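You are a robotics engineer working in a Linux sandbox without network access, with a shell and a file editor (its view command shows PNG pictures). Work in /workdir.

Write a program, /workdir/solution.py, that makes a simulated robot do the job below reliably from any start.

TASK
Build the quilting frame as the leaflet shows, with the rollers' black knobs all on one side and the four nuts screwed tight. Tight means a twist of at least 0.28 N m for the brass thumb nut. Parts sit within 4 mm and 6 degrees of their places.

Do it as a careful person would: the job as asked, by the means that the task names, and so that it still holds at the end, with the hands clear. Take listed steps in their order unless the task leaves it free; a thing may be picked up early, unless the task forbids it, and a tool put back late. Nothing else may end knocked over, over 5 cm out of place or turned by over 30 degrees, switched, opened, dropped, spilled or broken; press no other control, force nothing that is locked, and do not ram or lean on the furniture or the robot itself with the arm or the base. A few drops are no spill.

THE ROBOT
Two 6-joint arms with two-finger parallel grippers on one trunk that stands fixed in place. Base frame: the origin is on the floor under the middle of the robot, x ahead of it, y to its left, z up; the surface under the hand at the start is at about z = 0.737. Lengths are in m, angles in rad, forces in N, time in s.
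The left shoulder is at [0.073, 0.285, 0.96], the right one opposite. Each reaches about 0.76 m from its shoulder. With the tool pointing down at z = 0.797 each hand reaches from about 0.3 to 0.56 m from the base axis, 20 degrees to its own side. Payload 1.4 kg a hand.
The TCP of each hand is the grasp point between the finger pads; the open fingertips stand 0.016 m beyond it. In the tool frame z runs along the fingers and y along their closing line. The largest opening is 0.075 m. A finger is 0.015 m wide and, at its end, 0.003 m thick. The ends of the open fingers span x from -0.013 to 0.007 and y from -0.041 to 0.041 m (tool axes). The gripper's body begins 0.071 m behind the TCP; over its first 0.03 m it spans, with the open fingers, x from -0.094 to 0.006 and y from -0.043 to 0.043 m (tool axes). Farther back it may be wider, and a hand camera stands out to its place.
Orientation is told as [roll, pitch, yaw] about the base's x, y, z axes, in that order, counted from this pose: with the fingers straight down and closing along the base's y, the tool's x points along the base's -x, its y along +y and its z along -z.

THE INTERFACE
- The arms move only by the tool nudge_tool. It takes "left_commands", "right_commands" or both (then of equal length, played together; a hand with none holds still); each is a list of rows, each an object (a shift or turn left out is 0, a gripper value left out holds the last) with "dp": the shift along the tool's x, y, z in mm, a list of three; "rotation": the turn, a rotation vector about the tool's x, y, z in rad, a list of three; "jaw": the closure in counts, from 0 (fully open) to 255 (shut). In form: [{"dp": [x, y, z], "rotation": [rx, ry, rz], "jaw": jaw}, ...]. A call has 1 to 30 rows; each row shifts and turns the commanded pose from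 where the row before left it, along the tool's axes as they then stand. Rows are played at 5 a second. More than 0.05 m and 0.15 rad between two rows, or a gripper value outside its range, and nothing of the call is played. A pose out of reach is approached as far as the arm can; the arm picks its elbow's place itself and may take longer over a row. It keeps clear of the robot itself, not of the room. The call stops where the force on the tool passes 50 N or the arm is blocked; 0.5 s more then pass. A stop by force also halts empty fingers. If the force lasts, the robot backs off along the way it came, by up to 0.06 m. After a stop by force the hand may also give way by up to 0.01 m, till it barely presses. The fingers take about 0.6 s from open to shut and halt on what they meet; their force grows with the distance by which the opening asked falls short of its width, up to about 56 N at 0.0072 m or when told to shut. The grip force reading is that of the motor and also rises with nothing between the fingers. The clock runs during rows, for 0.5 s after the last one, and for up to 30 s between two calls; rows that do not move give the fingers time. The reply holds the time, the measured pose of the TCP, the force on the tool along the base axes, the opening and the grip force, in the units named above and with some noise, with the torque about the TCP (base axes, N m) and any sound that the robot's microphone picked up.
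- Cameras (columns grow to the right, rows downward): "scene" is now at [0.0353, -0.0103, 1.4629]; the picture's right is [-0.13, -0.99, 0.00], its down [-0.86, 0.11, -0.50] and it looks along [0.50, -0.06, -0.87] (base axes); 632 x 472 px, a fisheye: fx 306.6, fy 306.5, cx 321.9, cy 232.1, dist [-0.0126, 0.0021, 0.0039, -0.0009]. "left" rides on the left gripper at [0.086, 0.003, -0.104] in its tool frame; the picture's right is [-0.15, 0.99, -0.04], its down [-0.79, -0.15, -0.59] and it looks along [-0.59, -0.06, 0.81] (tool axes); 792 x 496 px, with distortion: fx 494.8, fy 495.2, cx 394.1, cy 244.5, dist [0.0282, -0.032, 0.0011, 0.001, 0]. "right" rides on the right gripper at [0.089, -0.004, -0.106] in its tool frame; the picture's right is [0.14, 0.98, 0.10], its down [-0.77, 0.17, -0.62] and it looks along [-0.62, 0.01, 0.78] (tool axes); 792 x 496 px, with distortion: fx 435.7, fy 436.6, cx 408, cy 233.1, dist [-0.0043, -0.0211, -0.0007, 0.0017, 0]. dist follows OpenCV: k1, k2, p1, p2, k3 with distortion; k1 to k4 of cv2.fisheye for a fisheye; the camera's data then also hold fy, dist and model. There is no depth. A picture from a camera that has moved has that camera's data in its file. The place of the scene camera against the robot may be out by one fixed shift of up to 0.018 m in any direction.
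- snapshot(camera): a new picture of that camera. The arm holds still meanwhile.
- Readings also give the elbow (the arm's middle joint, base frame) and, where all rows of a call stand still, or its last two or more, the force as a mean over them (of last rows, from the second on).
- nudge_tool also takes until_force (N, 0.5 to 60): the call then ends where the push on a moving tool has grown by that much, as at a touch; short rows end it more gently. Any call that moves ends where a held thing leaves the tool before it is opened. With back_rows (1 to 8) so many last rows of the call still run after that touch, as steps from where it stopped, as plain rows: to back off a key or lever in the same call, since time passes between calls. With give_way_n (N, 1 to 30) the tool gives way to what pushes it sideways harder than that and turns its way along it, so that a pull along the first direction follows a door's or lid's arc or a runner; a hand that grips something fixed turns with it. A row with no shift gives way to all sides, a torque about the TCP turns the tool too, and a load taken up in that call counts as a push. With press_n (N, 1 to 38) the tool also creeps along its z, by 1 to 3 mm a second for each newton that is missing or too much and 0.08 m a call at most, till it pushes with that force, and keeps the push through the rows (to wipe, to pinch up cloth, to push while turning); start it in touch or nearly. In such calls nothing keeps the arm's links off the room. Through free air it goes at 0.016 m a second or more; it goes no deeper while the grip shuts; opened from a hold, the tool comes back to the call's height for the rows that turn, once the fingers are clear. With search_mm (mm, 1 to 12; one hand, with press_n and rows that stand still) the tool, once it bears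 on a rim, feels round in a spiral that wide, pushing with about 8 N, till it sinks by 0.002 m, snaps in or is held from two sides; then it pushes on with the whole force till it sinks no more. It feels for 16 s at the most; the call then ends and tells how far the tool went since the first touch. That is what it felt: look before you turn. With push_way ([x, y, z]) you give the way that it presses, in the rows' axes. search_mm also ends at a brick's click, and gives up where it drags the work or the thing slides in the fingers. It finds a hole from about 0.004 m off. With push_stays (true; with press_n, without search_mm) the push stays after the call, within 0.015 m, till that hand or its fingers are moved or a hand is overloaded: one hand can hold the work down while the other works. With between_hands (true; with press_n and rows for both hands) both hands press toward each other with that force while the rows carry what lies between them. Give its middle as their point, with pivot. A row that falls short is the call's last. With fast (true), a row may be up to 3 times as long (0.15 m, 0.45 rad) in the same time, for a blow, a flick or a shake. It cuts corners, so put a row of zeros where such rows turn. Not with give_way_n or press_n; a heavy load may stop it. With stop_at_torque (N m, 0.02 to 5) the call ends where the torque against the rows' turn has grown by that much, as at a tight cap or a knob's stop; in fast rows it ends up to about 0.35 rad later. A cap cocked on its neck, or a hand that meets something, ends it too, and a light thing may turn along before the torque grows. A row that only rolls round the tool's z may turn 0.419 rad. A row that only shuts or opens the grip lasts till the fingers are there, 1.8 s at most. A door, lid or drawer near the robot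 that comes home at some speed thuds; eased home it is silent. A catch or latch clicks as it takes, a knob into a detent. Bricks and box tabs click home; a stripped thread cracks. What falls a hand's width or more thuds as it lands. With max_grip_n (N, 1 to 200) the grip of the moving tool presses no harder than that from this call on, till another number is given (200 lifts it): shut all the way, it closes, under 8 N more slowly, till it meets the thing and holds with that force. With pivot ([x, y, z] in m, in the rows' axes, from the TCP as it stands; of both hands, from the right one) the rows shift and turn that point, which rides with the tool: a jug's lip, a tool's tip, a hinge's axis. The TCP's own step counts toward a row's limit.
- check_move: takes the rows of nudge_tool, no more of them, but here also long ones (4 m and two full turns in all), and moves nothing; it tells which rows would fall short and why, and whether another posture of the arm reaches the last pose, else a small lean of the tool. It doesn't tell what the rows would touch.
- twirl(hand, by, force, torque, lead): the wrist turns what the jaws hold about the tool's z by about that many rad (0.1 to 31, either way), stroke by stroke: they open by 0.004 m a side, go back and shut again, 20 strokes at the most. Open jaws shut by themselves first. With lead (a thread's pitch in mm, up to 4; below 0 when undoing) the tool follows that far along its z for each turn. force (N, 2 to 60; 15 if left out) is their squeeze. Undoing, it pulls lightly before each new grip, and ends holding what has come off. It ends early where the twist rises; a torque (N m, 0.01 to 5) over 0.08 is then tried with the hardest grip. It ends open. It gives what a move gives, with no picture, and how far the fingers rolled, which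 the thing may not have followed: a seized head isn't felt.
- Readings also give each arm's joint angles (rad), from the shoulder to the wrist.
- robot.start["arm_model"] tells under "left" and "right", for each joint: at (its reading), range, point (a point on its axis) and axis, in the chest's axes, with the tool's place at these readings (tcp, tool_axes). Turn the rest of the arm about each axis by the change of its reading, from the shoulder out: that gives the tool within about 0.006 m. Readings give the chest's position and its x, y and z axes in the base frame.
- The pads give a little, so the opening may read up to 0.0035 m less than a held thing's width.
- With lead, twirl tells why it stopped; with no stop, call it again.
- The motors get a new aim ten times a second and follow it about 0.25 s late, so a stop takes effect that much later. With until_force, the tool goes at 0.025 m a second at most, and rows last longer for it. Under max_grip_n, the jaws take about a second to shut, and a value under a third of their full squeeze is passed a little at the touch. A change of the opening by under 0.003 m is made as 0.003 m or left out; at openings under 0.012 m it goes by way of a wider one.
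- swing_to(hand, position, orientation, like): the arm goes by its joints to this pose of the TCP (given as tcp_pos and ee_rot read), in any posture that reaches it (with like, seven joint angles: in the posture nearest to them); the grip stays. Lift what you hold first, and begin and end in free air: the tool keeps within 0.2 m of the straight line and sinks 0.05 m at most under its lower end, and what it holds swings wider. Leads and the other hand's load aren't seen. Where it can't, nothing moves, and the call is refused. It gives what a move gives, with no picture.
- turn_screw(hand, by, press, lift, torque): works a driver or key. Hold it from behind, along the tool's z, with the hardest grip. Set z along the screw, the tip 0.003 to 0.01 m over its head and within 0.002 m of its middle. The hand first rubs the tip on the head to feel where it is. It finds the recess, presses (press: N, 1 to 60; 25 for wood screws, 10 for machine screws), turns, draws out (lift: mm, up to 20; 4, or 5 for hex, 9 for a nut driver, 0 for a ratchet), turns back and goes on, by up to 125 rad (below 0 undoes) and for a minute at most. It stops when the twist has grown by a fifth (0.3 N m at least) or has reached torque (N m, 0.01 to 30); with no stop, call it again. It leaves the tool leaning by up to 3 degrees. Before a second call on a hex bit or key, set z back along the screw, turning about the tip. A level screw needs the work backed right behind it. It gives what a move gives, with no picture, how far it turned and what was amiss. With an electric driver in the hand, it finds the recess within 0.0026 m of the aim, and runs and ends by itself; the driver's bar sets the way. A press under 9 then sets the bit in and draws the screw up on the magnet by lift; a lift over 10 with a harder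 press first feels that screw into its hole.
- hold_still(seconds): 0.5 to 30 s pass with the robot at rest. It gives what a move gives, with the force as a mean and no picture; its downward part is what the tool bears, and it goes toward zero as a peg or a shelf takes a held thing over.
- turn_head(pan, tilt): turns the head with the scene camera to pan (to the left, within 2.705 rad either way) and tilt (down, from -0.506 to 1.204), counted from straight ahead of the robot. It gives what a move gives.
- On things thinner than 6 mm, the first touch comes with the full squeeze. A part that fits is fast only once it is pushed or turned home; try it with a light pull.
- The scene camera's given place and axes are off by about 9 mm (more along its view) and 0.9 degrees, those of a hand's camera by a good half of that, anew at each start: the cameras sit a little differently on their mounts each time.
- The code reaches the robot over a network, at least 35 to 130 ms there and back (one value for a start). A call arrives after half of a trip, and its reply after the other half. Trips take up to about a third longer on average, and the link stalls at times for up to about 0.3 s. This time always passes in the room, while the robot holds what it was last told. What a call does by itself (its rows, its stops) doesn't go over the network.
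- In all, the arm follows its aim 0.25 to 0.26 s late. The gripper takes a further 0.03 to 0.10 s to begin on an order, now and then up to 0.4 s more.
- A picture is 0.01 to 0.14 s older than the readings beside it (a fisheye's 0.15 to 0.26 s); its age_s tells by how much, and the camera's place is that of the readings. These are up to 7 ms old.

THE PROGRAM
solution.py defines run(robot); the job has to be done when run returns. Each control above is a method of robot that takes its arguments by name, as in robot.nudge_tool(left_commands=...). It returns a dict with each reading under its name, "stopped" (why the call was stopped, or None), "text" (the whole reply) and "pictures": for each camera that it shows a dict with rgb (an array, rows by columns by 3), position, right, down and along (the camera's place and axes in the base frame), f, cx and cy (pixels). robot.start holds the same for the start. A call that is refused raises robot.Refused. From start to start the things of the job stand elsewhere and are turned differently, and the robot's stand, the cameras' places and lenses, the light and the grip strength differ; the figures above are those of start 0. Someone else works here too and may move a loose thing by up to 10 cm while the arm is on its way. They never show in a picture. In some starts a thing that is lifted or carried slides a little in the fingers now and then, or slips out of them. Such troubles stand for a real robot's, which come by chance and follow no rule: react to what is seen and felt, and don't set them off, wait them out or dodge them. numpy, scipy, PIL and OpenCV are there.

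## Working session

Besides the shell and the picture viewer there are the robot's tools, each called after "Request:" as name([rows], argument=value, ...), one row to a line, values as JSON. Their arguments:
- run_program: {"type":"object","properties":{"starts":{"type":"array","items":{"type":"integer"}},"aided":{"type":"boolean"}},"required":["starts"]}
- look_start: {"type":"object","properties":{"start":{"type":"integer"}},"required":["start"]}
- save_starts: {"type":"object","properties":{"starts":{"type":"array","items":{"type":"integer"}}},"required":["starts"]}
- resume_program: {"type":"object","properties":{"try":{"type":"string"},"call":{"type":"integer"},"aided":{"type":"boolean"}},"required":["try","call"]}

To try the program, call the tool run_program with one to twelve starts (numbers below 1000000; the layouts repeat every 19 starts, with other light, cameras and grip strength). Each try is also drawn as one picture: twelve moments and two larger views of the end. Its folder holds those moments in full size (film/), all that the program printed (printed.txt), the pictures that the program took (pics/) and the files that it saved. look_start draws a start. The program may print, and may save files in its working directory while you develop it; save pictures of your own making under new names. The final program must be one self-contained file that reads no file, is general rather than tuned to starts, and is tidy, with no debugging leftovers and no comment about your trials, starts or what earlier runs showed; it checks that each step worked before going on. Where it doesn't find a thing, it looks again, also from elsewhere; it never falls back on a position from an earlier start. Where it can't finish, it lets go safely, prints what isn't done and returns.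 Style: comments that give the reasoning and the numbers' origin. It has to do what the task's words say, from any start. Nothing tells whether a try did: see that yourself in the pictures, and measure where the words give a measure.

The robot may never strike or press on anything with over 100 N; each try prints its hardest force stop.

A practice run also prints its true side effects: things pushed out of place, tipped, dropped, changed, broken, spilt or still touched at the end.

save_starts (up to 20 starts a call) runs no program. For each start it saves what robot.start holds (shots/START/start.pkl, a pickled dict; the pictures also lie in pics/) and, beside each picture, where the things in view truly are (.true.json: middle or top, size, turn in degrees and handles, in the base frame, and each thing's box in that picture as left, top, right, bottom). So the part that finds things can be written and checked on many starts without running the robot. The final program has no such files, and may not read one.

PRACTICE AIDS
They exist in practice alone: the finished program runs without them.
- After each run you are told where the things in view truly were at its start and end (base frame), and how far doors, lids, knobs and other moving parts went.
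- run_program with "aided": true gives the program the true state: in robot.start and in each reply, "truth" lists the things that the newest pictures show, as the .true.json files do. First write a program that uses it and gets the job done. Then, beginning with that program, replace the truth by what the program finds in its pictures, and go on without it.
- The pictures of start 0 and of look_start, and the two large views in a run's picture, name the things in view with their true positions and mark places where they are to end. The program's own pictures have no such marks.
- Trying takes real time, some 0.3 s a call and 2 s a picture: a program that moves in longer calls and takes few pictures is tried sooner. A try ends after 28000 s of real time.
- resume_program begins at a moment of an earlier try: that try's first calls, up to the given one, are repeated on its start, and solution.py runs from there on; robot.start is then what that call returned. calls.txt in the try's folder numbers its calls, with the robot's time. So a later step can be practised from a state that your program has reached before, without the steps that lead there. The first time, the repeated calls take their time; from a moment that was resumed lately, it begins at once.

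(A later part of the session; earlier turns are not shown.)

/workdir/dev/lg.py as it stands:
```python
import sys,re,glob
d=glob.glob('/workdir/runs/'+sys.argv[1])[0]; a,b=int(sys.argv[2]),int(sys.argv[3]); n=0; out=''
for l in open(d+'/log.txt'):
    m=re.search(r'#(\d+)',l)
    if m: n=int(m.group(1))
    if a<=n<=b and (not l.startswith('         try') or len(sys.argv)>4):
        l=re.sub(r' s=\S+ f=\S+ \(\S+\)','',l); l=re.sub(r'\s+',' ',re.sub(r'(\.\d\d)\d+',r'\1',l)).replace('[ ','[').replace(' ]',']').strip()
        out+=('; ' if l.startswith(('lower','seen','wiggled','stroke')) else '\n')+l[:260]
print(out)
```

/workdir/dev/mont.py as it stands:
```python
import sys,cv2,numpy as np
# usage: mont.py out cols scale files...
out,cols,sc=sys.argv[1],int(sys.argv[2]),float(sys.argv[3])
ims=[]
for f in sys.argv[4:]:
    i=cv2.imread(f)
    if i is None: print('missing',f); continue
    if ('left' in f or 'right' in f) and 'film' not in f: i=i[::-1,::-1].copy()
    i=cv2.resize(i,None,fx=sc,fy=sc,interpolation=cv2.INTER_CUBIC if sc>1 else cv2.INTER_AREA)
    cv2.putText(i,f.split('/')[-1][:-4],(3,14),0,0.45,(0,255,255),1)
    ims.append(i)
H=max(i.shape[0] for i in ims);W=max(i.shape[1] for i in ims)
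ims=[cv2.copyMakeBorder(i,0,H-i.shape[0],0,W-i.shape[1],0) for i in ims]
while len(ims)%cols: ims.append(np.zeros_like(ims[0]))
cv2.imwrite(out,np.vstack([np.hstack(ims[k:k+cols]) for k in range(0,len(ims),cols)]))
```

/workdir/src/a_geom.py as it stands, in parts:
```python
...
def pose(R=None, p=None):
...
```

Request:
run_program(starts=[190,191,194,195,196,198,199,200,201,203,205,206])

```text
start 190: the program ran to its end; ended at 2076 s after 1075 calls; force stops 0; side effects: none; picture: runs/033_start190/film.png
truly, at the start (base frame, m): frame leg middle [0.249, -0.373, 0.814], turned 86.0 degrees; frame leg middle [0.316, -0.377, 0.814], turned 86.0 degrees; frame leg middle [0.382, -0.381, 0.814], turned 86.0 degrees; frame leg middle [0.448, -0.385, 0.814], turned 86.0 degrees; notched rail middle [0.416, 0.18, 0.758], turned 169.0 degrees; notched rail middle [0.461, -0.455, 0.748], turned 6.0 degrees; quilt roller middle [0.396, 0.37, 0.763], turned -4.0 degrees; quilt roller middle [0.392, 0.314, 0.763], turned -4.0 degrees; quilt roller middle [0.388, 0.257, 0.763], turned -4.0 degrees; keeper bar middle [0.396, -0.304, 0.752], turned 173.0 degrees; keeper bar middle [0.214, -0.274, 0.752], turned 89.0 degrees; brass thumb nut middle [0.271, 0.118, 0.753], turned -53.0 degrees; brass thumb nut middle [0.269, 0.058, 0.753], turned 61.0 degrees; brass thumb nut middle [0.267, -0.017, 0.753], turned 53.0 degrees; brass thumb nut middle [0.258, -0.114, 0.753], turned -17.0 degrees; project board middle [0.372, -0.005, 0.753], turned -94.0 degrees
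truly, at the end (base frame, m): frame leg middle [0.324, -0.127, 0.814], turned 174.0 degrees; frame leg middle [0.341, 0.123, 0.814], turned -96.0 degrees; frame leg middle [0.466, -0.137, 0.814], turned -96.0 degrees; frame leg middle [0.483, 0.113, 0.814], turned -96.0 degrees; notched rail middle [0.411, 0.119, 0.843], turned 176.0 degrees; notched rail middle [0.395, -0.131, 0.843], turned -4.0 degrees; quilt roller middle [0.363, -0.008, 0.848], turned -93.0 degrees; quilt roller middle [0.403, -0.011, 0.848], turned -94.0 degrees; quilt roller middle [0.442, -0.014, 0.848], turned -94.0 degrees; keeper bar middle [0.412, 0.119, 0.86], turned 176.0 degrees; keeper bar middle [0.396, -0.132, 0.86], turned 176.0 degrees; brass thumb nut middle [0.341, 0.123, 0.873], turned 84.0 degrees; brass thumb nut middle [0.483, 0.113, 0.873], turned -59.0 degrees; brass thumb nut middle [0.466, -0.137, 0.873], turned 165.0 degrees; brass thumb nut middle [0.324, -0.127, 0.873], turned -136.0 degrees
The frame is built and its four nuts are tight.
real 3233 s, cpu 213 s

start 191: the program ran to its end; ended at 2573 s after 1316 calls; force stops 0; side effects: none; picture: runs/033_start191/film.png
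truly, at the start (base frame, m): frame leg middle [0.441, -0.342, 0.809], turned -87.0 degrees; frame leg middle [0.509, -0.341, 0.809], turned 91.0 degrees; frame leg middle [0.578, -0.34, 0.809], turned 91.0 degrees; frame leg middle [0.646, -0.339, 0.809], turned 91.0 degrees; notched rail middle [0.477, 0.266, 0.752], turned 170.0 degrees; notched rail middle [0.722, -0.29, 0.742], turned 90.0 degrees; quilt roller middle [0.534, 0.434, 0.757], turned 1.0 degrees; quilt roller middle [0.534, 0.375, 0.757], turned 1.0 degrees; quilt roller middle [0.535, 0.316, 0.757], turned 1.0 degrees; keeper bar middle [0.448, -0.197, 0.746], turned 174.0 degrees; keeper bar middle [0.496, -0.295, 0.746], turned 176.0 degrees; brass thumb nut middle [0.422, 0.128, 0.747], turned 94.0 degrees; brass thumb nut middle [0.402, 0.09, 0.747], turned -103.0 degrees; brass thumb nut middle [0.428, -0.026, 0.747], turned -177.0 degrees; brass thumb nut middle [0.401, -0.063, 0.747], turned -74.0 degrees; project board middle [0.539, 0.046, 0.747], turned -89.0 degrees
truly, at the end (base frame, m): frame leg middle [0.492, 0.174, 0.809], turned -1.0 degrees; frame leg middle [0.641, -0.083, 0.809], turned 179.0 degrees; frame leg middle [0.494, -0.084, 0.809], turned 178.0 degrees; frame leg middle [0.639, 0.175, 0.809], turned 88.0 degrees; notched rail middle [0.565, 0.175, 0.84], turned -180.0 degrees; notched rail middle [0.567, -0.084, 0.84], turned -180.0 degrees; quilt roller middle [0.526, 0.041, 0.844], turned -89.0 degrees; quilt roller middle [0.567, 0.041, 0.844], turned -89.0 degrees; quilt roller middle [0.607, 0.042, 0.844], turned -90.0 degrees; keeper bar middle [0.565, 0.175, 0.857], turned -179.0 degrees; keeper bar middle [0.567, -0.084, 0.857], turned -180.0 degrees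; brass thumb nut middle [0.639, 0.175, 0.87], turned -97.0 degrees; brass thumb nut middle [0.492, 0.174, 0.87], turned 13.0 degrees; brass thumb nut middle [0.641, -0.083, 0.87], turned 31.0 degrees; brass thumb nut middle [0.494, -0.084, 0.87], turned 62.0 degrees
Trying again, as the hand does not get to a rail.
Trying again, as a leg has moved.
The frame is built and its four nuts are tight.
real 4085 s, cpu 299 s

start 194: the program ran to its end; ended at 1345 s after 641 calls; force stops 0; side effects: none; picture: runs/033_start194/film.png
truly, at the start (base frame, m): frame leg middle [0.473, -0.389, 0.819], turned 95.0 degrees; frame leg middle [0.539, -0.383, 0.819], turned 95.0 degrees; frame leg middle [0.604, -0.378, 0.819], turned 95.0 degrees; frame leg middle [0.669, -0.373, 0.819], turned 95.0 degrees; notched rail middle [0.527, 0.178, 0.764], turned -165.0 degrees; notched rail middle [0.704, -0.038, 0.755], turned -85.0 degrees; quilt roller middle [0.511, 0.357, 0.77], turned 5.0 degrees; quilt roller middle [0.516, 0.301, 0.77], turned 5.0 degrees; quilt roller middle [0.52, 0.245, 0.77], turned 5.0 degrees; keeper bar middle [0.451, -0.298, 0.758], turned 174.0 degrees; keeper bar middle [0.625, -0.319, 0.758], turned 14.0 degrees; brass thumb nut middle [0.444, 0.072, 0.759], turned -146.0 degrees; brass thumb nut middle [0.437, -0.005, 0.759], turned 36.0 degrees; brass thumb nut middle [0.448, -0.049, 0.759], turned 68.0 degrees; brass thumb nut middle [0.453, -0.086, 0.759], turned -52.0 degrees
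truly, at the end (base frame, m): frame leg middle [0.629, 0.12, 0.819], turned -175.0 degrees; frame leg middle [0.489, 0.107, 0.819], turned 95.0 degrees; frame leg middle [0.51, -0.139, 0.819], turned 95.0 degrees; notched rail middle [0.559, 0.114, 0.848], turned -175.0 degrees; notched rail middle [0.581, -0.132, 0.848], turned 5.0 degrees; quilt roller middle [0.531, -0.018, 0.853], turned -85.0 degrees; quilt roller middle [0.57, -0.014, 0.853], turned -85.0 degrees; quilt roller middle [0.61, -0.011, 0.853], turned -85.0 degrees; keeper bar middle [0.564, -0.032, 0.777], turned -146.0 degrees; keeper bar middle [0.559, 0.114, 0.865], turned 5.0 degrees; brass thumb nut middle [0.444, 0.072, 0.759], turned -146.0 degrees; brass thumb nut middle [0.437, -0.005, 0.759], turned 36.0 degrees; brass thumb nut middle [0.448, -0.049, 0.759], turned 68.0 degrees; brass thumb nut middle [0.453, -0.086, 0.759], turned -52.0 degrees
Trying again, as the hand does not get to a rail.
Trying again, as a rail is not where it was expected.
Trying again, as there is no way to get a keeper to its place.
Trying again, as there is no way to get a keeper to its place.
Trying again, as there is no way to get a keeper to its place.
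Trying again, as there is no way to get a keeper to its place.
Trying again, as there is no way to get a keeper to its place.
Trying again, as there is no way to get a keeper to its place.
Trying again, as there is no way to get a keeper to its place.
Giving up, as there is no way to get a keeper to its place.
Not done: keeper in place, nut in place, nut in place, nut in place, nut in place.
real 1765 s, cpu 301 s

start 195: the program ran to its end; ended at 2896 s after 1449 calls; force stops 0; side effects: none; picture: runs/033_start195/film.png
truly, at the start (base frame, m): frame leg middle [0.391, -0.415, 0.824], turned -91.0 degrees; frame leg middle [0.459, -0.42, 0.824], turned 85.0 degrees; frame leg middle [0.526, -0.426, 0.824], turned 85.0 degrees; frame leg middle [0.593, -0.431, 0.824], turned 85.0 degrees; notched rail middle [0.343, 0.042, 0.756], turned 91.0 degrees; notched rail middle [0.446, -0.225, 0.768], turned -16.0 degrees; quilt roller middle [0.554, 0.337, 0.773], turned -5.0 degrees; quilt roller middle [0.55, 0.28, 0.773], turned -5.0 degrees; quilt roller middle [0.545, 0.222, 0.773], turned -5.0 degrees; keeper bar middle [0.503, -0.325, 0.762], turned 0.0 degrees; keeper bar middle [0.509, -0.377, 0.762], turned -173.0 degrees; brass thumb nut middle [0.427, 0.095, 0.763], turned -129.0 degrees; brass thumb nut middle [0.425, -0.019, 0.763], turned -15.0 degrees; brass thumb nut middle [0.407, -0.096, 0.763], turned 125.0 degrees; brass thumb nut middle [0.393, -0.147, 0.763], turned -16.0 degrees; project board middle [0.523, -0.043, 0.763], turned -95.0 degrees
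truly, at the end (base frame, m): frame leg middle [0.496, 0.097, 0.824], turned -17.0 degrees; frame leg middle [0.571, -0.186, 0.824], turned 163.0 degrees; frame leg middle [0.636, 0.061, 0.824], turned 163.0 degrees; frame leg middle [0.432, -0.149, 0.825], turned -107.0 degrees; notched rail middle [0.565, 0.079, 0.854], turned -15.0 degrees; notched rail middle [0.502, -0.167, 0.854], turned -15.0 degrees; quilt roller middle [0.494, -0.038, 0.859], turned -104.0 degrees; quilt roller middle [0.533, -0.049, 0.859], turned -104.0 degrees; quilt roller middle [0.572, -0.06, 0.859], turned -104.0 degrees; keeper bar middle [0.566, 0.08, 0.872], turned -15.0 degrees; keeper bar middle [0.502, -0.167, 0.872], turned 165.0 degrees; brass thumb nut middle [0.636, 0.061, 0.884], turned -102.0 degrees; brass thumb nut middle [0.496, 0.097, 0.884], turned -7.0 degrees; brass thumb nut middle [0.571, -0.186, 0.884], turned -178.0 degrees; brass thumb nut middle [0.432, -0.149, 0.884], turned -13.0 degrees
Trying again, as a rail is not where it was expected.
Trying again, as a leg does not sit right.
Trying again, as a leg does not sit right.
Trying again, as a leg does not sit right.
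Trying again, as a leg does not sit right.
The frame is built and its four nuts are tight.
real 4534 s, cpu 395 s

start 196: the program ran to its end; ended at 2246 s after 1113 calls; force stops 0; side effects: none; picture: runs/033_start196/film.png
truly, at the start (base frame, m): frame leg middle [0.38, -0.323, 0.812], turned 90.0 degrees; frame leg middle [0.448, -0.323, 0.812], turned 90.0 degrees; frame leg middle [0.515, -0.324, 0.812], turned 90.0 degrees; notched rail middle [0.477, 0.259, 0.755], turned -178.0 degrees; notched rail middle [0.313, 0.026, 0.746], turned -92.0 degrees; quilt roller middle [0.485, 0.438, 0.761], turned 0.0 degrees; quilt roller middle [0.485, 0.381, 0.761], turned 0.0 degrees; quilt roller middle [0.485, 0.323, 0.761], turned 0.0 degrees; keeper bar middle [0.518, -0.179, 0.75], turned -172.0 degrees; keeper bar middle [0.493, -0.274, 0.75], turned -180.0 degrees; brass thumb nut middle [0.348, 0.17, 0.751], turned 1.0 degrees; brass thumb nut middle [0.369, 0.12, 0.751], turned 64.0 degrees; brass thumb nut middle [0.374, 0.019, 0.751], turned -76.0 degrees; brass thumb nut middle [0.381, -0.042, 0.751], turned -154.0 degrees; project board middle [0.483, 0.057, 0.751], turned -90.0 degrees; frame base middle [0.517, 0.057, 0.754], turned -90.0 degrees
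truly, at the end (base frame, m): frame leg middle [0.585, 0.185, 0.812], turned 177.0 degrees; frame leg middle [0.44, 0.187, 0.812], turned 177.0 degrees; frame leg middle [0.581, -0.07, 0.812], turned 177.0 degrees; frame leg middle [0.436, -0.067, 0.812], turned 88.0 degrees; notched rail middle [0.513, 0.186, 0.842], turned 178.0 degrees; notched rail middle [0.508, -0.068, 0.842], turned 178.0 degrees; quilt roller middle [0.47, 0.055, 0.847], turned -91.0 degrees; quilt roller middle [0.51, 0.054, 0.847], turned -91.0 degrees; quilt roller middle [0.551, 0.053, 0.847], turned -91.0 degrees; keeper bar middle [0.512, 0.185, 0.859], turned 179.0 degrees; keeper bar middle [0.508, -0.068, 0.859], turned 178.0 degrees; brass thumb nut middle [0.44, 0.187, 0.872], turned 148.0 degrees; brass thumb nut middle [0.585, 0.185, 0.872], turned 43.0 degrees; brass thumb nut middle [0.436, -0.067, 0.872], turned -90.0 degrees; brass thumb nut middle [0.581, -0.07, 0.872], turned -125.0 degrees
Trying again, as a nut is no longer where it was.
Trying again, as the left arm stopped: stopped in row 12 (left hand): the held thing left the tool; the comman
Trying again, as the left arm stopped: out of reach.
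The frame is built and its four nuts are tight.
real 3354 s, cpu 261 s

start 198: the program ran to its end; ended at 2330 s after 1126 calls; force stops 0; side effects: none; picture: runs/033_start198/film.png
truly, at the start (base frame, m): frame leg middle [0.391, -0.404, 0.824], turned 88.0 degrees; frame leg middle [0.459, -0.406, 0.824], turned 88.0 degrees; frame leg middle [0.527, -0.408, 0.824], turned 88.0 degrees; frame leg middle [0.595, -0.41, 0.824], turned 88.0 degrees; notched rail middle [0.518, 0.173, 0.767], turned 175.0 degrees; notched rail middle [0.535, -0.478, 0.755], turned -10.0 degrees; quilt roller middle [0.513, 0.36, 0.773], turned -2.0 degrees; quilt roller middle [0.512, 0.302, 0.773], turned -2.0 degrees; quilt roller middle [0.51, 0.244, 0.773], turned -2.0 degrees; keeper bar middle [0.507, -0.294, 0.761], turned 152.0 degrees; keeper bar middle [0.443, -0.337, 0.761], turned -12.0 degrees; brass thumb nut middle [0.387, 0.093, 0.762], turned 82.0 degrees; brass thumb nut middle [0.383, -0.015, 0.762], turned -26.0 degrees; brass thumb nut middle [0.381, -0.068, 0.762], turned -170.0 degrees; brass thumb nut middle [0.397, -0.132, 0.762], turned -85.0 degrees; project board middle [0.503, -0.024, 0.762], turned -92.0 degrees
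truly, at the end (base frame, m): frame leg middle [0.46, 0.103, 0.824], turned -93.0 degrees; frame leg middle [0.601, -0.156, 0.824], turned 177.0 degrees; frame leg middle [0.606, 0.1, 0.824], turned 177.0 degrees; frame leg middle [0.456, -0.153, 0.824], turned 177.0 degrees; notched rail middle [0.532, 0.101, 0.854], turned 179.0 degrees; notched rail middle [0.528, -0.155, 0.854], turned -1.0 degrees; quilt roller middle [0.49, -0.031, 0.859], turned -91.0 degrees; quilt roller middle [0.531, -0.032, 0.859], turned -91.0 degrees; quilt roller middle [0.57, -0.032, 0.859], turned -91.0 degrees; keeper bar middle [0.533, 0.101, 0.871], turned 179.0 degrees; keeper bar middle [0.529, -0.154, 0.871], turned -1.0 degrees; brass thumb nut middle [0.606, 0.1, 0.884], turned 41.0 degrees; brass thumb nut middle [0.46, 0.103, 0.884], turned -37.0 degrees; brass thumb nut middle [0.456, -0.153, 0.884], turned -127.0 degrees; brass thumb nut middle [0.601, -0.156, 0.884], turned -41.0 degrees
Trying again, as the left arm stopped: stopped in row 5 (left hand): the held thing left the tool; the command
The frame is built and its four nuts are tight.
real 3758 s, cpu 297 s

start 199: the program ran to its end; ended at 2974 s after 1544 calls; force stops 0; side effects: none; picture: runs/033_start199/film.png
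truly, at the start (base frame, m): frame leg middle [0.39, -0.275, 0.824], turned 87.0 degrees; frame leg middle [0.456, -0.278, 0.824], turned 87.0 degrees; frame leg middle [0.522, -0.281, 0.824], turned -89.0 degrees; frame leg middle [0.589, -0.284, 0.824], turned 87.0 degrees; notched rail middle [0.389, 0.323, 0.768], turned -11.0 degrees; notched rail middle [0.506, -0.12, 0.768], turned -16.0 degrees; quilt roller middle [0.526, 0.469, 0.774], turned -3.0 degrees; quilt roller middle [0.523, 0.412, 0.774], turned -3.0 degrees; quilt roller middle [0.52, 0.355, 0.774], turned -3.0 degrees; keeper bar middle [0.585, -0.19, 0.763], turned 20.0 degrees; keeper bar middle [0.575, -0.334, 0.757], turned 176.0 degrees; brass thumb nut middle [0.396, 0.189, 0.764], turned 78.0 degrees; brass thumb nut middle [0.408, 0.137, 0.764], turned 136.0 degrees; brass thumb nut middle [0.411, 0.065, 0.764], turned -166.0 degrees; brass thumb nut middle [0.396, 0.013, 0.764], turned -67.0 degrees
truly, at the end (base frame, m): frame leg middle [0.612, 0.215, 0.824], turned 175.0 degrees; frame leg middle [0.601, -0.035, 0.824], turned 175.0 degrees; frame leg middle [0.47, 0.221, 0.824], turned -4.0 degrees; frame leg middle [0.459, -0.029, 0.824], turned 177.0 degrees; notched rail middle [0.541, 0.218, 0.854], turned -2.0 degrees; notched rail middle [0.53, -0.033, 0.854], turned -2.0 degrees; quilt roller middle [0.496, 0.089, 0.858], turned -92.0 degrees; quilt roller middle [0.535, 0.088, 0.858], turned -93.0 degrees; quilt roller middle [0.575, 0.086, 0.858], turned -92.0 degrees; keeper bar middle [0.541, 0.218, 0.871], turned -2.0 degrees; keeper bar middle [0.531, -0.032, 0.871], turned 178.0 degrees; brass thumb nut middle [0.612, 0.215, 0.883], turned -31.0 degrees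; brass thumb nut middle [0.47, 0.221, 0.883], turned 72.0 degrees; brass thumb nut middle [0.459, -0.029, 0.883], turned 85.0 degrees; brass thumb nut middle [0.601, -0.035, 0.883], turned 3.0 degrees
Trying again, as a keeper is no longer where it was.
Trying again, as a keeper is not where it was expected.
Trying again, as there is no way to get a keeper to its place.
Trying again, as the left arm stopped: stopped in row 23 (left hand): the held thing left the tool; the comman
Trying again, as the left arm stopped: stopped in row 20 (left hand): the held thing left the tool; the comman
Trying again, as the left arm stopped: stopped in row 19 (left hand): the held thing left the tool; the comman
The frame is built and its four nuts are tight.
real 4822 s, cpu 307 s

start 200: the program ran to its end; ended at 2819 s after 1510 calls; force stops 0; side effects: none; picture: runs/033_start200/film.png
truly, at the start (base frame, m): frame leg middle [0.456, -0.245, 0.81], turned 93.0 degrees; frame leg middle [0.521, -0.242, 0.81], turned 93.0 degrees; frame leg middle [0.586, -0.239, 0.81], turned 93.0 degrees; frame leg middle [0.652, -0.236, 0.81], turned -174.0 degrees; notched rail middle [0.533, 0.332, 0.755], turned 180.0 degrees; notched rail middle [0.718, -0.185, 0.746], turned 97.0 degrees; quilt roller middle [0.521, 0.496, 0.761], turned 3.0 degrees; quilt roller middle [0.524, 0.44, 0.761], turned 3.0 degrees; quilt roller middle [0.526, 0.384, 0.761], turned 3.0 degrees; keeper bar middle [0.575, -0.123, 0.75], turned 179.0 degrees; keeper bar middle [0.556, -0.158, 0.75], turned 180.0 degrees; brass thumb nut middle [0.433, 0.204, 0.751], turned -131.0 degrees; brass thumb nut middle [0.445, 0.133, 0.751], turned 27.0 degrees; brass thumb nut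 middle [0.401, 0.094, 0.751], turned 75.0 degrees; brass thumb nut middle [0.408, 0.008, 0.751], turned -67.0 degrees
truly, at the end (base frame, m): frame leg middle [0.633, 0.252, 0.81], turned 178.0 degrees; frame leg middle [0.632, 0.006, 0.81], turned 87.0 degrees; frame leg middle [0.493, 0.252, 0.81], turned 88.0 degrees; frame leg middle [0.492, 0.006, 0.81], turned -92.0 degrees; notched rail middle [0.564, 0.252, 0.839], turned -180.0 degrees; notched rail middle [0.563, 0.007, 0.839], turned 180.0 degrees; quilt roller middle [0.524, 0.125, 0.844], turned -90.0 degrees; quilt roller middle [0.563, 0.124, 0.844], turned -90.0 degrees; quilt roller middle [0.602, 0.124, 0.844], turned -90.0 degrees; keeper bar middle [0.564, 0.252, 0.856], turned 0.0 degrees; keeper bar middle [0.563, 0.007, 0.856], turned 180.0 degrees; brass thumb nut middle [0.633, 0.252, 0.868], turned 171.0 degrees; brass thumb nut middle [0.493, 0.252, 0.868], turned 58.0 degrees; brass thumb nut middle [0.492, 0.007, 0.868], turned -29.0 degrees; brass thumb nut middle [0.632, 0.006, 0.868], turned 180.0 degrees
The frame is built and its four nuts are tight.
real 4744 s, cpu 228 s

start 201: the program ran to its end; ended at 2600 s after 1283 calls; force stops 0; side effects: none; picture: runs/033_start201/film.png
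truly, at the start (base frame, m): frame leg middle [0.35, -0.402, 0.814], turned 87.0 degrees; frame leg middle [0.419, -0.406, 0.814], turned 83.0 degrees; frame leg middle [0.489, -0.41, 0.814], turned -96.0 degrees; notched rail middle [0.494, 0.202, 0.755], turned 172.0 degrees; notched rail middle [0.461, -0.223, 0.755], turned 171.0 degrees; quilt roller middle [0.497, 0.381, 0.761], turned -3.0 degrees; quilt roller middle [0.494, 0.321, 0.761], turned -3.0 degrees; quilt roller middle [0.491, 0.261, 0.761], turned -3.0 degrees; keeper bar middle [0.31, -0.295, 0.749], turned 87.0 degrees; keeper bar middle [0.529, -0.317, 0.749], turned -144.0 degrees; brass thumb nut middle [0.36, 0.072, 0.75], turned 63.0 degrees; brass thumb nut middle [0.331, 0.027, 0.75], turned -14.0 degrees; brass thumb nut middle [0.384, -0.02, 0.75], turned 76.0 degrees; brass thumb nut middle [0.365, -0.078, 0.75], turned 83.0 degrees; project board middle [0.476, -0.014, 0.75], turned -93.0 degrees; frame base middle [0.511, -0.016, 0.753], turned -93.0 degrees
truly, at the end (base frame, m): frame leg middle [0.427, -0.142, 0.814], turned 174.0 degrees; frame leg middle [0.444, 0.121, 0.814], turned 174.0 degrees; frame leg middle [0.577, -0.151, 0.814], turned -6.0 degrees; frame leg middle [0.593, 0.112, 0.814], turned 175.0 degrees; notched rail middle [0.519, 0.117, 0.845], turned 176.0 degrees; notched rail middle [0.502, -0.147, 0.845], turned 176.0 degrees; quilt roller middle [0.469, -0.017, 0.85], turned -94.0 degrees; quilt roller middle [0.51, -0.02, 0.85], turned -93.0 degrees; quilt roller middle [0.552, -0.022, 0.85], turned -94.0 degrees; keeper bar middle [0.519, 0.117, 0.863], turned 177.0 degrees; keeper bar middle [0.502, -0.146, 0.863], turned 176.0 degrees;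 brass thumb nut middle [0.593, 0.112, 0.876], turned -120.0 degrees; brass thumb nut middle [0.444, 0.121, 0.876], turned 115.0 degrees; brass thumb nut middle [0.427, -0.142, 0.876], turned -169.0 degrees; brass thumb nut middle [0.577, -0.151, 0.876], turned -60.0 degrees
Trying again, as the left arm stopped: stopped in row 7 (left hand): the held thing left the tool; the command
Trying again, as the left arm stopped: stopped in row 6 (left hand): the held thing left the tool; the command
Trying again, as a keeper is not where it was expected.
The frame is built and its four nuts are tight.
real 4152 s, cpu 256 s

start 203: the program ran to its end; ended at 2483 s after 1283 calls; force stops 0; side effects: none; picture: runs/033_start203/film.png
truly, at the start (base frame, m): frame leg middle [0.388, -0.258, 0.824], turned 91.0 degrees; frame leg middle [0.458, -0.257, 0.824], turned 91.0 degrees; frame leg middle [0.527, -0.255, 0.824], turned 91.0 degrees; frame leg middle [0.596, -0.253, 0.824], turned 91.0 degrees; notched rail middle [0.498, 0.354, 0.766], turned -170.0 degrees; notched rail middle [0.334, -0.094, 0.766], turned 100.0 degrees; quilt roller middle [0.475, 0.528, 0.771], turned 1.0 degrees; quilt roller middle [0.476, 0.469, 0.771], turned 1.0 degrees; quilt roller middle [0.478, 0.409, 0.771], turned 1.0 degrees; keeper bar middle [0.492, -0.12, 0.76], turned -178.0 degrees; keeper bar middle [0.483, -0.176, 0.76], turned 169.0 degrees; brass thumb nut middle [0.351, 0.222, 0.761], turned -112.0 degrees; brass thumb nut middle [0.37, 0.182, 0.761], turned 72.0 degrees; brass thumb nut middle [0.383, 0.094, 0.761], turned -150.0 degrees; brass thumb nut middle [0.372, 0.052, 0.761], turned -160.0 degrees; project board middle [0.484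, 0.136, 0.761], turned -89.0 degrees
truly, at the end (base frame, m): frame leg middle [0.431, 0.266, 0.824], turned 179.0 degrees; frame leg middle [0.586, 0.008, 0.824], turned 0.0 degrees; frame leg middle [0.437, 0.004, 0.824], turned 179.0 degrees; notched rail middle [0.506, 0.267, 0.855], turned -179.0 degrees; notched rail middle [0.512, 0.006, 0.855], turned -179.0 degrees; quilt roller middle [0.468, 0.131, 0.859], turned -89.0 degrees; quilt roller middle [0.509, 0.132, 0.859], turned -89.0 degrees; quilt roller middle [0.55, 0.133, 0.859], turned -89.0 degrees; keeper bar middle [0.505, 0.267, 0.872], turned -179.0 degrees; keeper bar middle [0.512, 0.006, 0.872], turned -179.0 degrees; brass thumb nut middle [0.431, 0.266, 0.885], turned -26.0 degrees; brass thumb nut middle [0.58, 0.269, 0.885], turned 138.0 degrees; brass thumb nut middle [0.437, 0.004, 0.885], turned 155.0 degrees; brass thumb nut middle [0.586, 0.008, 0.885], turned 130.0 degrees
Trying again, as the left arm stopped: stopped in row 6 (left hand): the held thing left the tool; the command
Trying again, as the left arm stopped: stopped in row 11 (left hand): the held thing left the tool; the comman
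The frame is built and its four nuts are tight.
real 4138 s, cpu 219 s

start 205: the program ran to its end; ended at 685 s after 347 calls; force stops 0; side effects: none; picture: runs/033_start205/film.png
truly, at the start (base frame, m): frame leg middle [0.398, -0.257, 0.814], turned 89.0 degrees; frame leg middle [0.465, -0.258, 0.814], turned 180.0 degrees; frame leg middle [0.532, -0.26, 0.814], turned 92.0 degrees; frame leg middle [0.599, -0.261, 0.814], turned 89.0 degrees; notched rail middle [0.469, 0.352, 0.757], turned -2.0 degrees; notched rail middle [0.433, -0.079, 0.757], turned 8.0 degrees; quilt roller middle [0.514, 0.498, 0.763], turned -1.0 degrees; quilt roller middle [0.513, 0.441, 0.763], turned -1.0 degrees; quilt roller middle [0.511, 0.383, 0.763], turned -1.0 degrees; keeper bar middle [0.552, -0.128, 0.752], turned 178.0 degrees; keeper bar middle [0.528, -0.2, 0.752], turned -174.0 degrees; brass thumb nut middle [0.369, 0.214, 0.753], turned 158.0 degrees; brass thumb nut middle [0.407, 0.146, 0.753], turned 132.0 degrees; brass thumb nut middle [0.398, 0.106, 0.753], turned -30.0 degrees; brass thumb nut middle [0.4, 0.009, 0.753], turned -21.0 degrees; project board middle [0.506, 0.119, 0.753], turned -91.0 degrees
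truly, at the end (base frame, m): frame leg middle [0.583, 0.252, 0.814], turned -177.0 degrees; frame leg middle [0.602, 0.0, 0.814], turned 94.0 degrees; frame leg middle [0.44, 0.242, 0.814], turned -176.0 degrees; frame leg middle [0.459, -0.011, 0.814], turned 94.0 degrees; notched rail middle [0.589, 0.227, 0.777], turned -6.0 degrees; notched rail middle [0.433, -0.079, 0.757], turned 8.0 degrees; quilt roller middle [0.514, 0.498, 0.763], turned -1.0 degrees; quilt roller middle [0.513, 0.441, 0.763], turned -1.0 degrees; quilt roller middle [0.511, 0.383, 0.763], turned -1.0 degrees; keeper bar middle [0.552, -0.128, 0.752], turned 178.0 degrees; keeper bar middle [0.528, -0.2, 0.752], turned -174.0 degrees; brass thumb nut middle [0.369, 0.214, 0.753], turned 158.0 degrees; brass thumb nut middle [0.407, 0.146, 0.753], turned 132.0 degrees; brass thumb nut middle [0.398, 0.106, 0.753], turned -30.0 degrees; brass thumb nut middle [0.4, 0.009, 0.753], turned -21.0 degrees
Trying again, as a rail is no longer where it was.
Trying again, as a rail does not go in.
Trying again, as a rail cannot be put down with this grip.
Trying again, as a rail cannot be put down with this grip.
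Trying again, as a rail cannot be put down with this grip.
Trying again, as a rail cannot be put down with this grip.
Trying again, as a rail cannot be put down with this grip.
Trying again, as a rail cannot be put down with this grip.
Giving up, as a rail cannot be put down with this grip.
Not done: rail in place, rail in place, roller in place, roller in place, roller in place, keeper in place, ke
real 1158 s, cpu 133 s

start 206: the program ran to its end; ended at 2419 s after 1206 calls; force stops 0; side effects: none; picture: runs/033_start206/film.png
truly, at the start (base frame, m): frame leg middle [0.305, -0.287, 0.824], turned 92.0 degrees; frame leg middle [0.374, -0.285, 0.824], turned 177.0 degrees; frame leg middle [0.443, -0.283, 0.824], turned 92.0 degrees; frame leg middle [0.512, -0.281, 0.824], turned -86.0 degrees; notched rail middle [0.406, 0.311, 0.766], turned -7.0 degrees; notched rail middle [0.225, 0.063, 0.762], turned 104.0 degrees; quilt roller middle [0.387, 0.494, 0.772], turned 2.0 degrees; quilt roller middle [0.389, 0.435, 0.772], turned 2.0 degrees; quilt roller middle [0.391, 0.376, 0.772], turned 2.0 degrees; keeper bar middle [0.288, -0.138, 0.76], turned 87.0 degrees; keeper bar middle [0.466, -0.191, 0.76], turned 31.0 degrees; brass thumb nut middle [0.28, 0.215, 0.761], turned 86.0 degrees; brass thumb nut middle [0.296, 0.133, 0.761], turned -63.0 degrees; brass thumb nut middle [0.294, 0.079, 0.761], turned 80.0 degrees; brass thumb nut middle [0.288, -0.021, 0.761], turned -90.0 degrees; project board middle [0.398, 0.104, 0.761], turned -88.0 degrees
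truly, at the end (base frame, m): frame leg middle [0.5, 0.238, 0.824], turned 89.0 degrees; frame leg middle [0.353, 0.234, 0.824], turned -91.0 degrees; frame leg middle [0.359, -0.025, 0.824], turned 179.0 degrees; frame leg middle [0.507, -0.021, 0.824], turned 180.0 degrees; notched rail middle [0.426, 0.236, 0.854], turned 1.0 degrees; notched rail middle [0.433, -0.023, 0.854], turned 1.0 degrees; quilt roller middle [0.389, 0.102, 0.859], turned -88.0 degrees; quilt roller middle [0.43, 0.102, 0.859], turned -88.0 degrees; quilt roller middle [0.472, 0.102, 0.859], turned -88.0 degrees; keeper bar middle [0.426, 0.236, 0.872], turned -179.0 degrees; keeper bar middle [0.433, -0.023, 0.872], turned 1.0 degrees; brass thumb nut middle [0.5, 0.238, 0.885], turned 118.0 degrees; brass thumb nut middle [0.353, 0.234, 0.885], turned 77.0 degrees; brass thumb nut middle [0.507, -0.021, 0.885], turned 65.0 degrees; brass thumb nut middle [0.359, -0.025, 0.885], turned -164.0 degrees
Trying again, as a nut is no longer where it was.
Trying again, as the left arm stopped: stopped in row 12 (left hand): the held thing left the tool; the comman
The frame is built and its four nuts are tight.
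real 3903 s, cpu 241 s
```

```bash
cd /workdir && cat > dev/sm.sh <<'EOF'
#!/bin/bash
# compact log: one line per TAKE/SCREW
grep -v "^         try" /workdir/runs/$1/log.txt | awk '/^  look/{n=$2; next} /^TAKE|^SCREW/{printf "\n%s %s", n, $0; next} /stroke/{s=$0; next} {if(s!=""){printf ";%s",s; s=""}; printf ";%s %s", ($1=="Trying"?n:""), substr($0,1,110)}' | tr -s ' ' | sed -E 's/([0-9]\.[0-9]{2})[0-9]+/\1/g; s/the commanded pose[^;]*//g; s/Trying again, as/!!/g'; echo
EOF
chmod +x dev/sm.sh; dev/sm.sh 033_start194 | cut -c1-420; dev/sm.sh 033_start205 | cut -c1-900
```

```text
#39 TAKE early 5.64 right 47.50 0.04;#48 !! the hand does not get to a rail.
#58 TAKE early 5.48 right 47.50 0.04; lower 4.5 4.2; lower -3.0 -0.5
#78 TAKE early 22.04 right 37.50 0.01; lower 2.0 0.3; lower -3.0 -4.4;#104 !! a rail is not where it was expected.
#110 TAKE leg 0 right False 15.00 0.02; dip 12.6; wiggled 2.9; lower -3.0 0.4; seen 0.7; sits [ 0. -0.1 0.4 -0.2 -5.6 0.7] 0.78
#149 TAKE leg 0 left True 60.00 0.02; dip 14.0; wiggled 13.5; seen 14.8; dip 14.6; wiggled 5.7; lower -3.0 -0.4; seen 0.8; sits [-0.3 0.1 0.2 0.2 0.5 3. ] 0.76
#202 TAKE leg 1 right True 45.00 0.02; dip 17.1; wiggled 5.5; lower -3.0 -0.6; seen 1.2; sits [ -0.1 0.2 0.7 -0.8 -4.8 -20.7] 0.78
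#252 TAKE leg 2 right True 45.00 0.02; dip 12.5; wiggled 2.9; lower -3.0 -0.0; seen 0.3; sits [ -0.1 0. 0.3 1. -9.1 -14.1] 0.81
#295 TAKE leg 3 right True 45.00 0.02; dip 12.7; wiggled 4.7; lower -3.0 -0.4; seen 0.4; sits [ 0. -0.1 0.6 1.8 -3.4 -3.8] 0.80
#339 TAKE rail 4 left True 30.00 0.01; dip 38.8; lower 29.8 23.5; lower 14.5 9.9; lower 0.9 -0.3; lower -3.0 -0.5; seen -0.1; sits [-0. -0.4 -0.1 2.4 4.8 -0. ] 0.73
#382 TAKE rail 5 right True 30.00 0.01; dip 37.6; lower 28.6 22.9; lower 13.9 11.7; lower 2.7 1.1; lower -3.0 -0.1; seen 2.9; sits [ 0.1 0.2 0.3 -0.7 -0.1 0. ] 0.76
#426 TAKE roller 6 left True 15.00 0.02; dip 17.7; wiggled 5.3; lower -3.0 4.7; seen 3.2; sits [ 0.6 0.1 0.1 4.9 0.5 -0. ] 0.77
#456 TAKE roller 7 left True 15.00 0.02; dip 14.0; wiggled 4.8; lower -3.0 -0.4; seen -0.3; sits [ 0.1 -0. -0.6 3. 0.2 0. ] 0.79
#496 TAKE roller 8 left True 15.00 0.02; dip 13.4; lower 4.4 1.4; lower -3.0 -0.4; seen 0.3; sits [ 0. -0.1 0.1 1.4 0.2 -0. ] 0.76
#543 TAKE keeper 9 right False 37.50 0.01; lower 6.2 0.8; lower -3.0 -2.1
#565 TAKE keeper 9 left True 45.00 0.01; dip 19.6; wiggled 8.0; lower -1.0 -0.1; lower -3.0 -0.2; seen 0.2; sits [-0. 0.4 0.4 -1.2 3. 0. ] 0.80;#604 !! there is no way to get a keeper to its place.;#609 !! there is no way to get a keeper to its place.;#614 !! there is no way to get a keeper to its place.;#619 !! there is no way to get a keeper to its place.;#624 !! there is no way to get a keeper to its place.;#629 !

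#25 TAKE early 1.66 left 15.00 0.01;#30 !! a rail is no longer where it was.
#37 TAKE early 1.66 left 15.00 0.01; lower 5.2 7.2; lower -1.8 0.5; lower -3.0 0.5
#60 TAKE leg 0 left True 60.00 0.02; dip 13.9; wiggled 3.6; lower -3.0 -0.2; seen 0.6; sits [-0.1 0.1 0.1 -0.2 2.2 -6.5] 0.82
#96 TAKE leg 1 right True 45.00 0.02; dip 14.4; wiggled 1.0; lower -3.0 -0.8; seen 1.4; sits [-0.4 -0.1 0.8 -1.5 -8.6 1.3] 0.76
#140 TAKE leg 2 right True 67.50 0.02; dip 14.0; wiggled 0.2; lower -3.0 -0.7; seen 0.3; sits [ -1. -0.2 0. -14.7 -3.6 -18.1] 0.81
#193 TAKE leg 3 right True 30.00 0.02; dip 14.1; wiggled 4.9; lower -3.0 0.4; seen 0.5; sits [ 0.8 -0.1 -0.5 -1.3 -9.9 -1.6] 0.79
#237 TAKE rail 4 left True 22.50 0.01; dip 46.1; wiggled 42.5; lower 33.5 40.1; seen 41.2; wiggled 35.8; lower 26.8 33.9; seen 35.4; wiggled 32.1; lower 23.1 32.2; seen 36.8; wiggled 33.1; lower 24.1 32.4; seen 42.5; dip 49.5; wiggled 44.9; seen 44.4; dip 42.6; wiggled 38.4; lower 29.4 37.2; seen 37.6; wiggled 27.3; lower 18.3 22.8; lower 13.8 21.9; seen 23.2; wiggled 23.3; seen 23.7; wiggled 23.5; lower 14.5 23.0; seen 22.3;#322 !! a rail does not go in.;#325 !! a rail cannot be put down with this grip.;#326 !! a rail cannot be put down with this grip.;#327 !! a rail cannot be put down with this grip.;#328 !! a rail cannot be put down with this grip.;#329 !! a rail cannot be put down with this grip.;#330 !! a rail cannot be put down with this grip.; Giving up, as a rail cannot be put down with this grip.; Not done: rail in place, rail in place, roller in place, roller in place, roller i
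```

```bash
cd /workdir && python dev/lg.py 033_start205 176 300 | cut -c1-200 | sed -n '1,8p;26,60p'; ls runs/033_start205/dbg/*.jpg | xargs -n1 basename | tr '\n' ' ' | sed 's/.jpg//g' | cut -c150-600
```

```text
look #179 left cam 0.1mm 0.01deg leg4:0.84/18
look #180 right cam 0.7mm 0.11deg leg2:0.58/22 leg4:0.80/58
dip 14.0; wiggled 0.2; lower -3.0 -0.7
look #188 left cam 0.1mm 0.00deg bas1:0.42/103 leg4:0.79/9
look #189 right cam 3.0mm 0.34deg bas1:0.39/10 leg4:0.85/53; seen 0.3
look #193 right cam 1.9mm 0.41deg leg4:0.81/47[-1. -0.2 0.][-0.8 -0.2 -1.]
sits [-1. -0.2 0. -14.7 -3.6 -18.1] 0.81
TAKE rail 4 left True 22.50 0.01
look #246 left cam 0.8mm 0.21deg leg4:0.78/39[0.2 -0. 0.1][0. -0. -1.]
look #248 left cam 0.3mm 0.03deg
look #254 left cam 0.8mm 0.08deg rai7:0.77/111
look #256 left cam 1.0mm 0.08deg rai7:0.75/86
look #258 left cam 0.2mm 0.05deg rai7:0.77/90
look #261 left cam 0.1mm 0.05deg rai7:0.75/90
dip 46.1; wiggled 42.5; lower 33.5 40.1
look #265 left cam 0.3mm 0.13deg rai7:0.73/78[0.2 0. -1.][0.4 4.6 0.]; seen 41.2; wiggled 35.8; lower 26.8 33.9
look #268 left cam 0.4mm 0.16deg rai7:0.68/53[-1.2 -0.1 -1.][-0.1 9.4 -0.1]; seen 35.4; wiggled 32.1; lower 23.1 32.2
look #271 left cam 1.5mm 0.27deg bas1:0.81/23[-0.5 1.2 0.][-0. 0. 0.3] rai7:0.87/11[-2.6 -0. -2.3][-0.4 8.7 0.1]; seen 36.8; wiggled 33.1; lower 24.1 32.4
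look #274 left cam 1.2mm 0.24deg bas1:0.44/24[-0.4 1.1 -0.][-0. -0. 0.5] leg4:0.46/11 rai7:0.81/13[-6.4 0.3 -7.3][0.3 5.2 0.2]; seen 42.5
look #276 left cam 1.5mm 0.11deg bas1:0.07/23 leg2:0.07/35 leg4:0.53/31 rai7:0.68/8[-2.1 -0.1 -1.6][0.2 -0.8 -0.2]
look #282 left cam 0.8mm 0.10deg bas1:0.02/24 leg2:0.07/37 leg4:0.53/32 rai7:0.72/8
look #288 left cam 0.2mm 0.10deg bas1:0.04/23 leg2:0.05/56 leg4:0.39/33 rai7:0.66/7
dip 49.5; wiggled 44.9
look #293 left cam 1.6mm 0.16deg bas1:0.04/25 leg2:0.07/37 leg4:0.19/46 rai7:0.82/10[-1.2 -0. 0.7][-0.2 2.4 0.2]; seen 44.4
look #295 left cam 0.5mm 0.07deg bas1:0.08/17 leg2:0.10/55 leg4:0.41/25 rai7:0.80/10
 0114 0119 0120 0122 0123 0127 0128 0130 0131 0135 0136 0140 0149 0152 0158 0162 0163 0165 0166 0172 0173 0179 0180 0188 0189 0193 0202 0204 0210 0214 0215 0217 0218 0222 0223 0226 0227 0232 0233 0237 0246 0248 0254 0256 0258 0261 0265 0268 0271 0274 0276 0282 0288 0293 0295 0301 0307 0313 0317 0319 0322 0325 0326 0327 0328 0329 0330 0331 
```

```bash
cd /workdir && D=runs/033_start205/dbg; python dev/mont.py pics/a.png 2 1 $D/0189.jpg $D/0248.jpg $D/0261.jpg $D/0265.jpg $D/0268.jpg $D/0274.jpg; python dev/lg.py 033_start205 194 246 | cut -c1-200 | head -20
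```

```text
look #202 right cam 1.2mm 0.16deg
look #204 right cam 0.4mm 0.15deg
look #210 right cam 1.0mm 0.09deg leg5:0.72/59
look #214 left cam 0.9mm 0.19deg leg5:0.85/14
look #215 right cam 2.0mm 0.36deg bas1:0.85/79[-0.2 -1. -0.][0. 0. 0.1] leg5:0.68/60
look #217 left cam 0.5mm 0.05deg leg5:0.86/18
look #218 right cam 0.3mm 0.07deg leg5:0.69/57
look #222 left cam 0.1mm 0.01deg leg5:0.85/18
look #223 right cam 0.3mm 0.08deg leg5:0.71/54
look #226 left cam 0.1mm 0.02deg leg5:0.85/18
look #227 right cam 1.0mm 0.16deg leg5:0.69/59
dip 14.1; wiggled 4.9; lower -3.0 0.4
look #232 left cam 0.3mm 0.03deg leg5:0.86/9
look #233 right cam 0.4mm 0.14deg leg5:0.70/51; seen 0.5
look #237 right cam 0.5mm 0.07deg leg3:0.40/36 leg5:0.80/63[0.8 -0.1 -0.6][-0.1 -0.6 -0.1]
sits [0.8 -0.1 -0.5 -1.3 -9.9 -1.6] 0.79
TAKE rail 4 left True 22.50 0.01
look #246 left cam 0.8mm 0.21deg leg4:0.78/39[0.2 -0. 0.1][0. -0. -1.]
```

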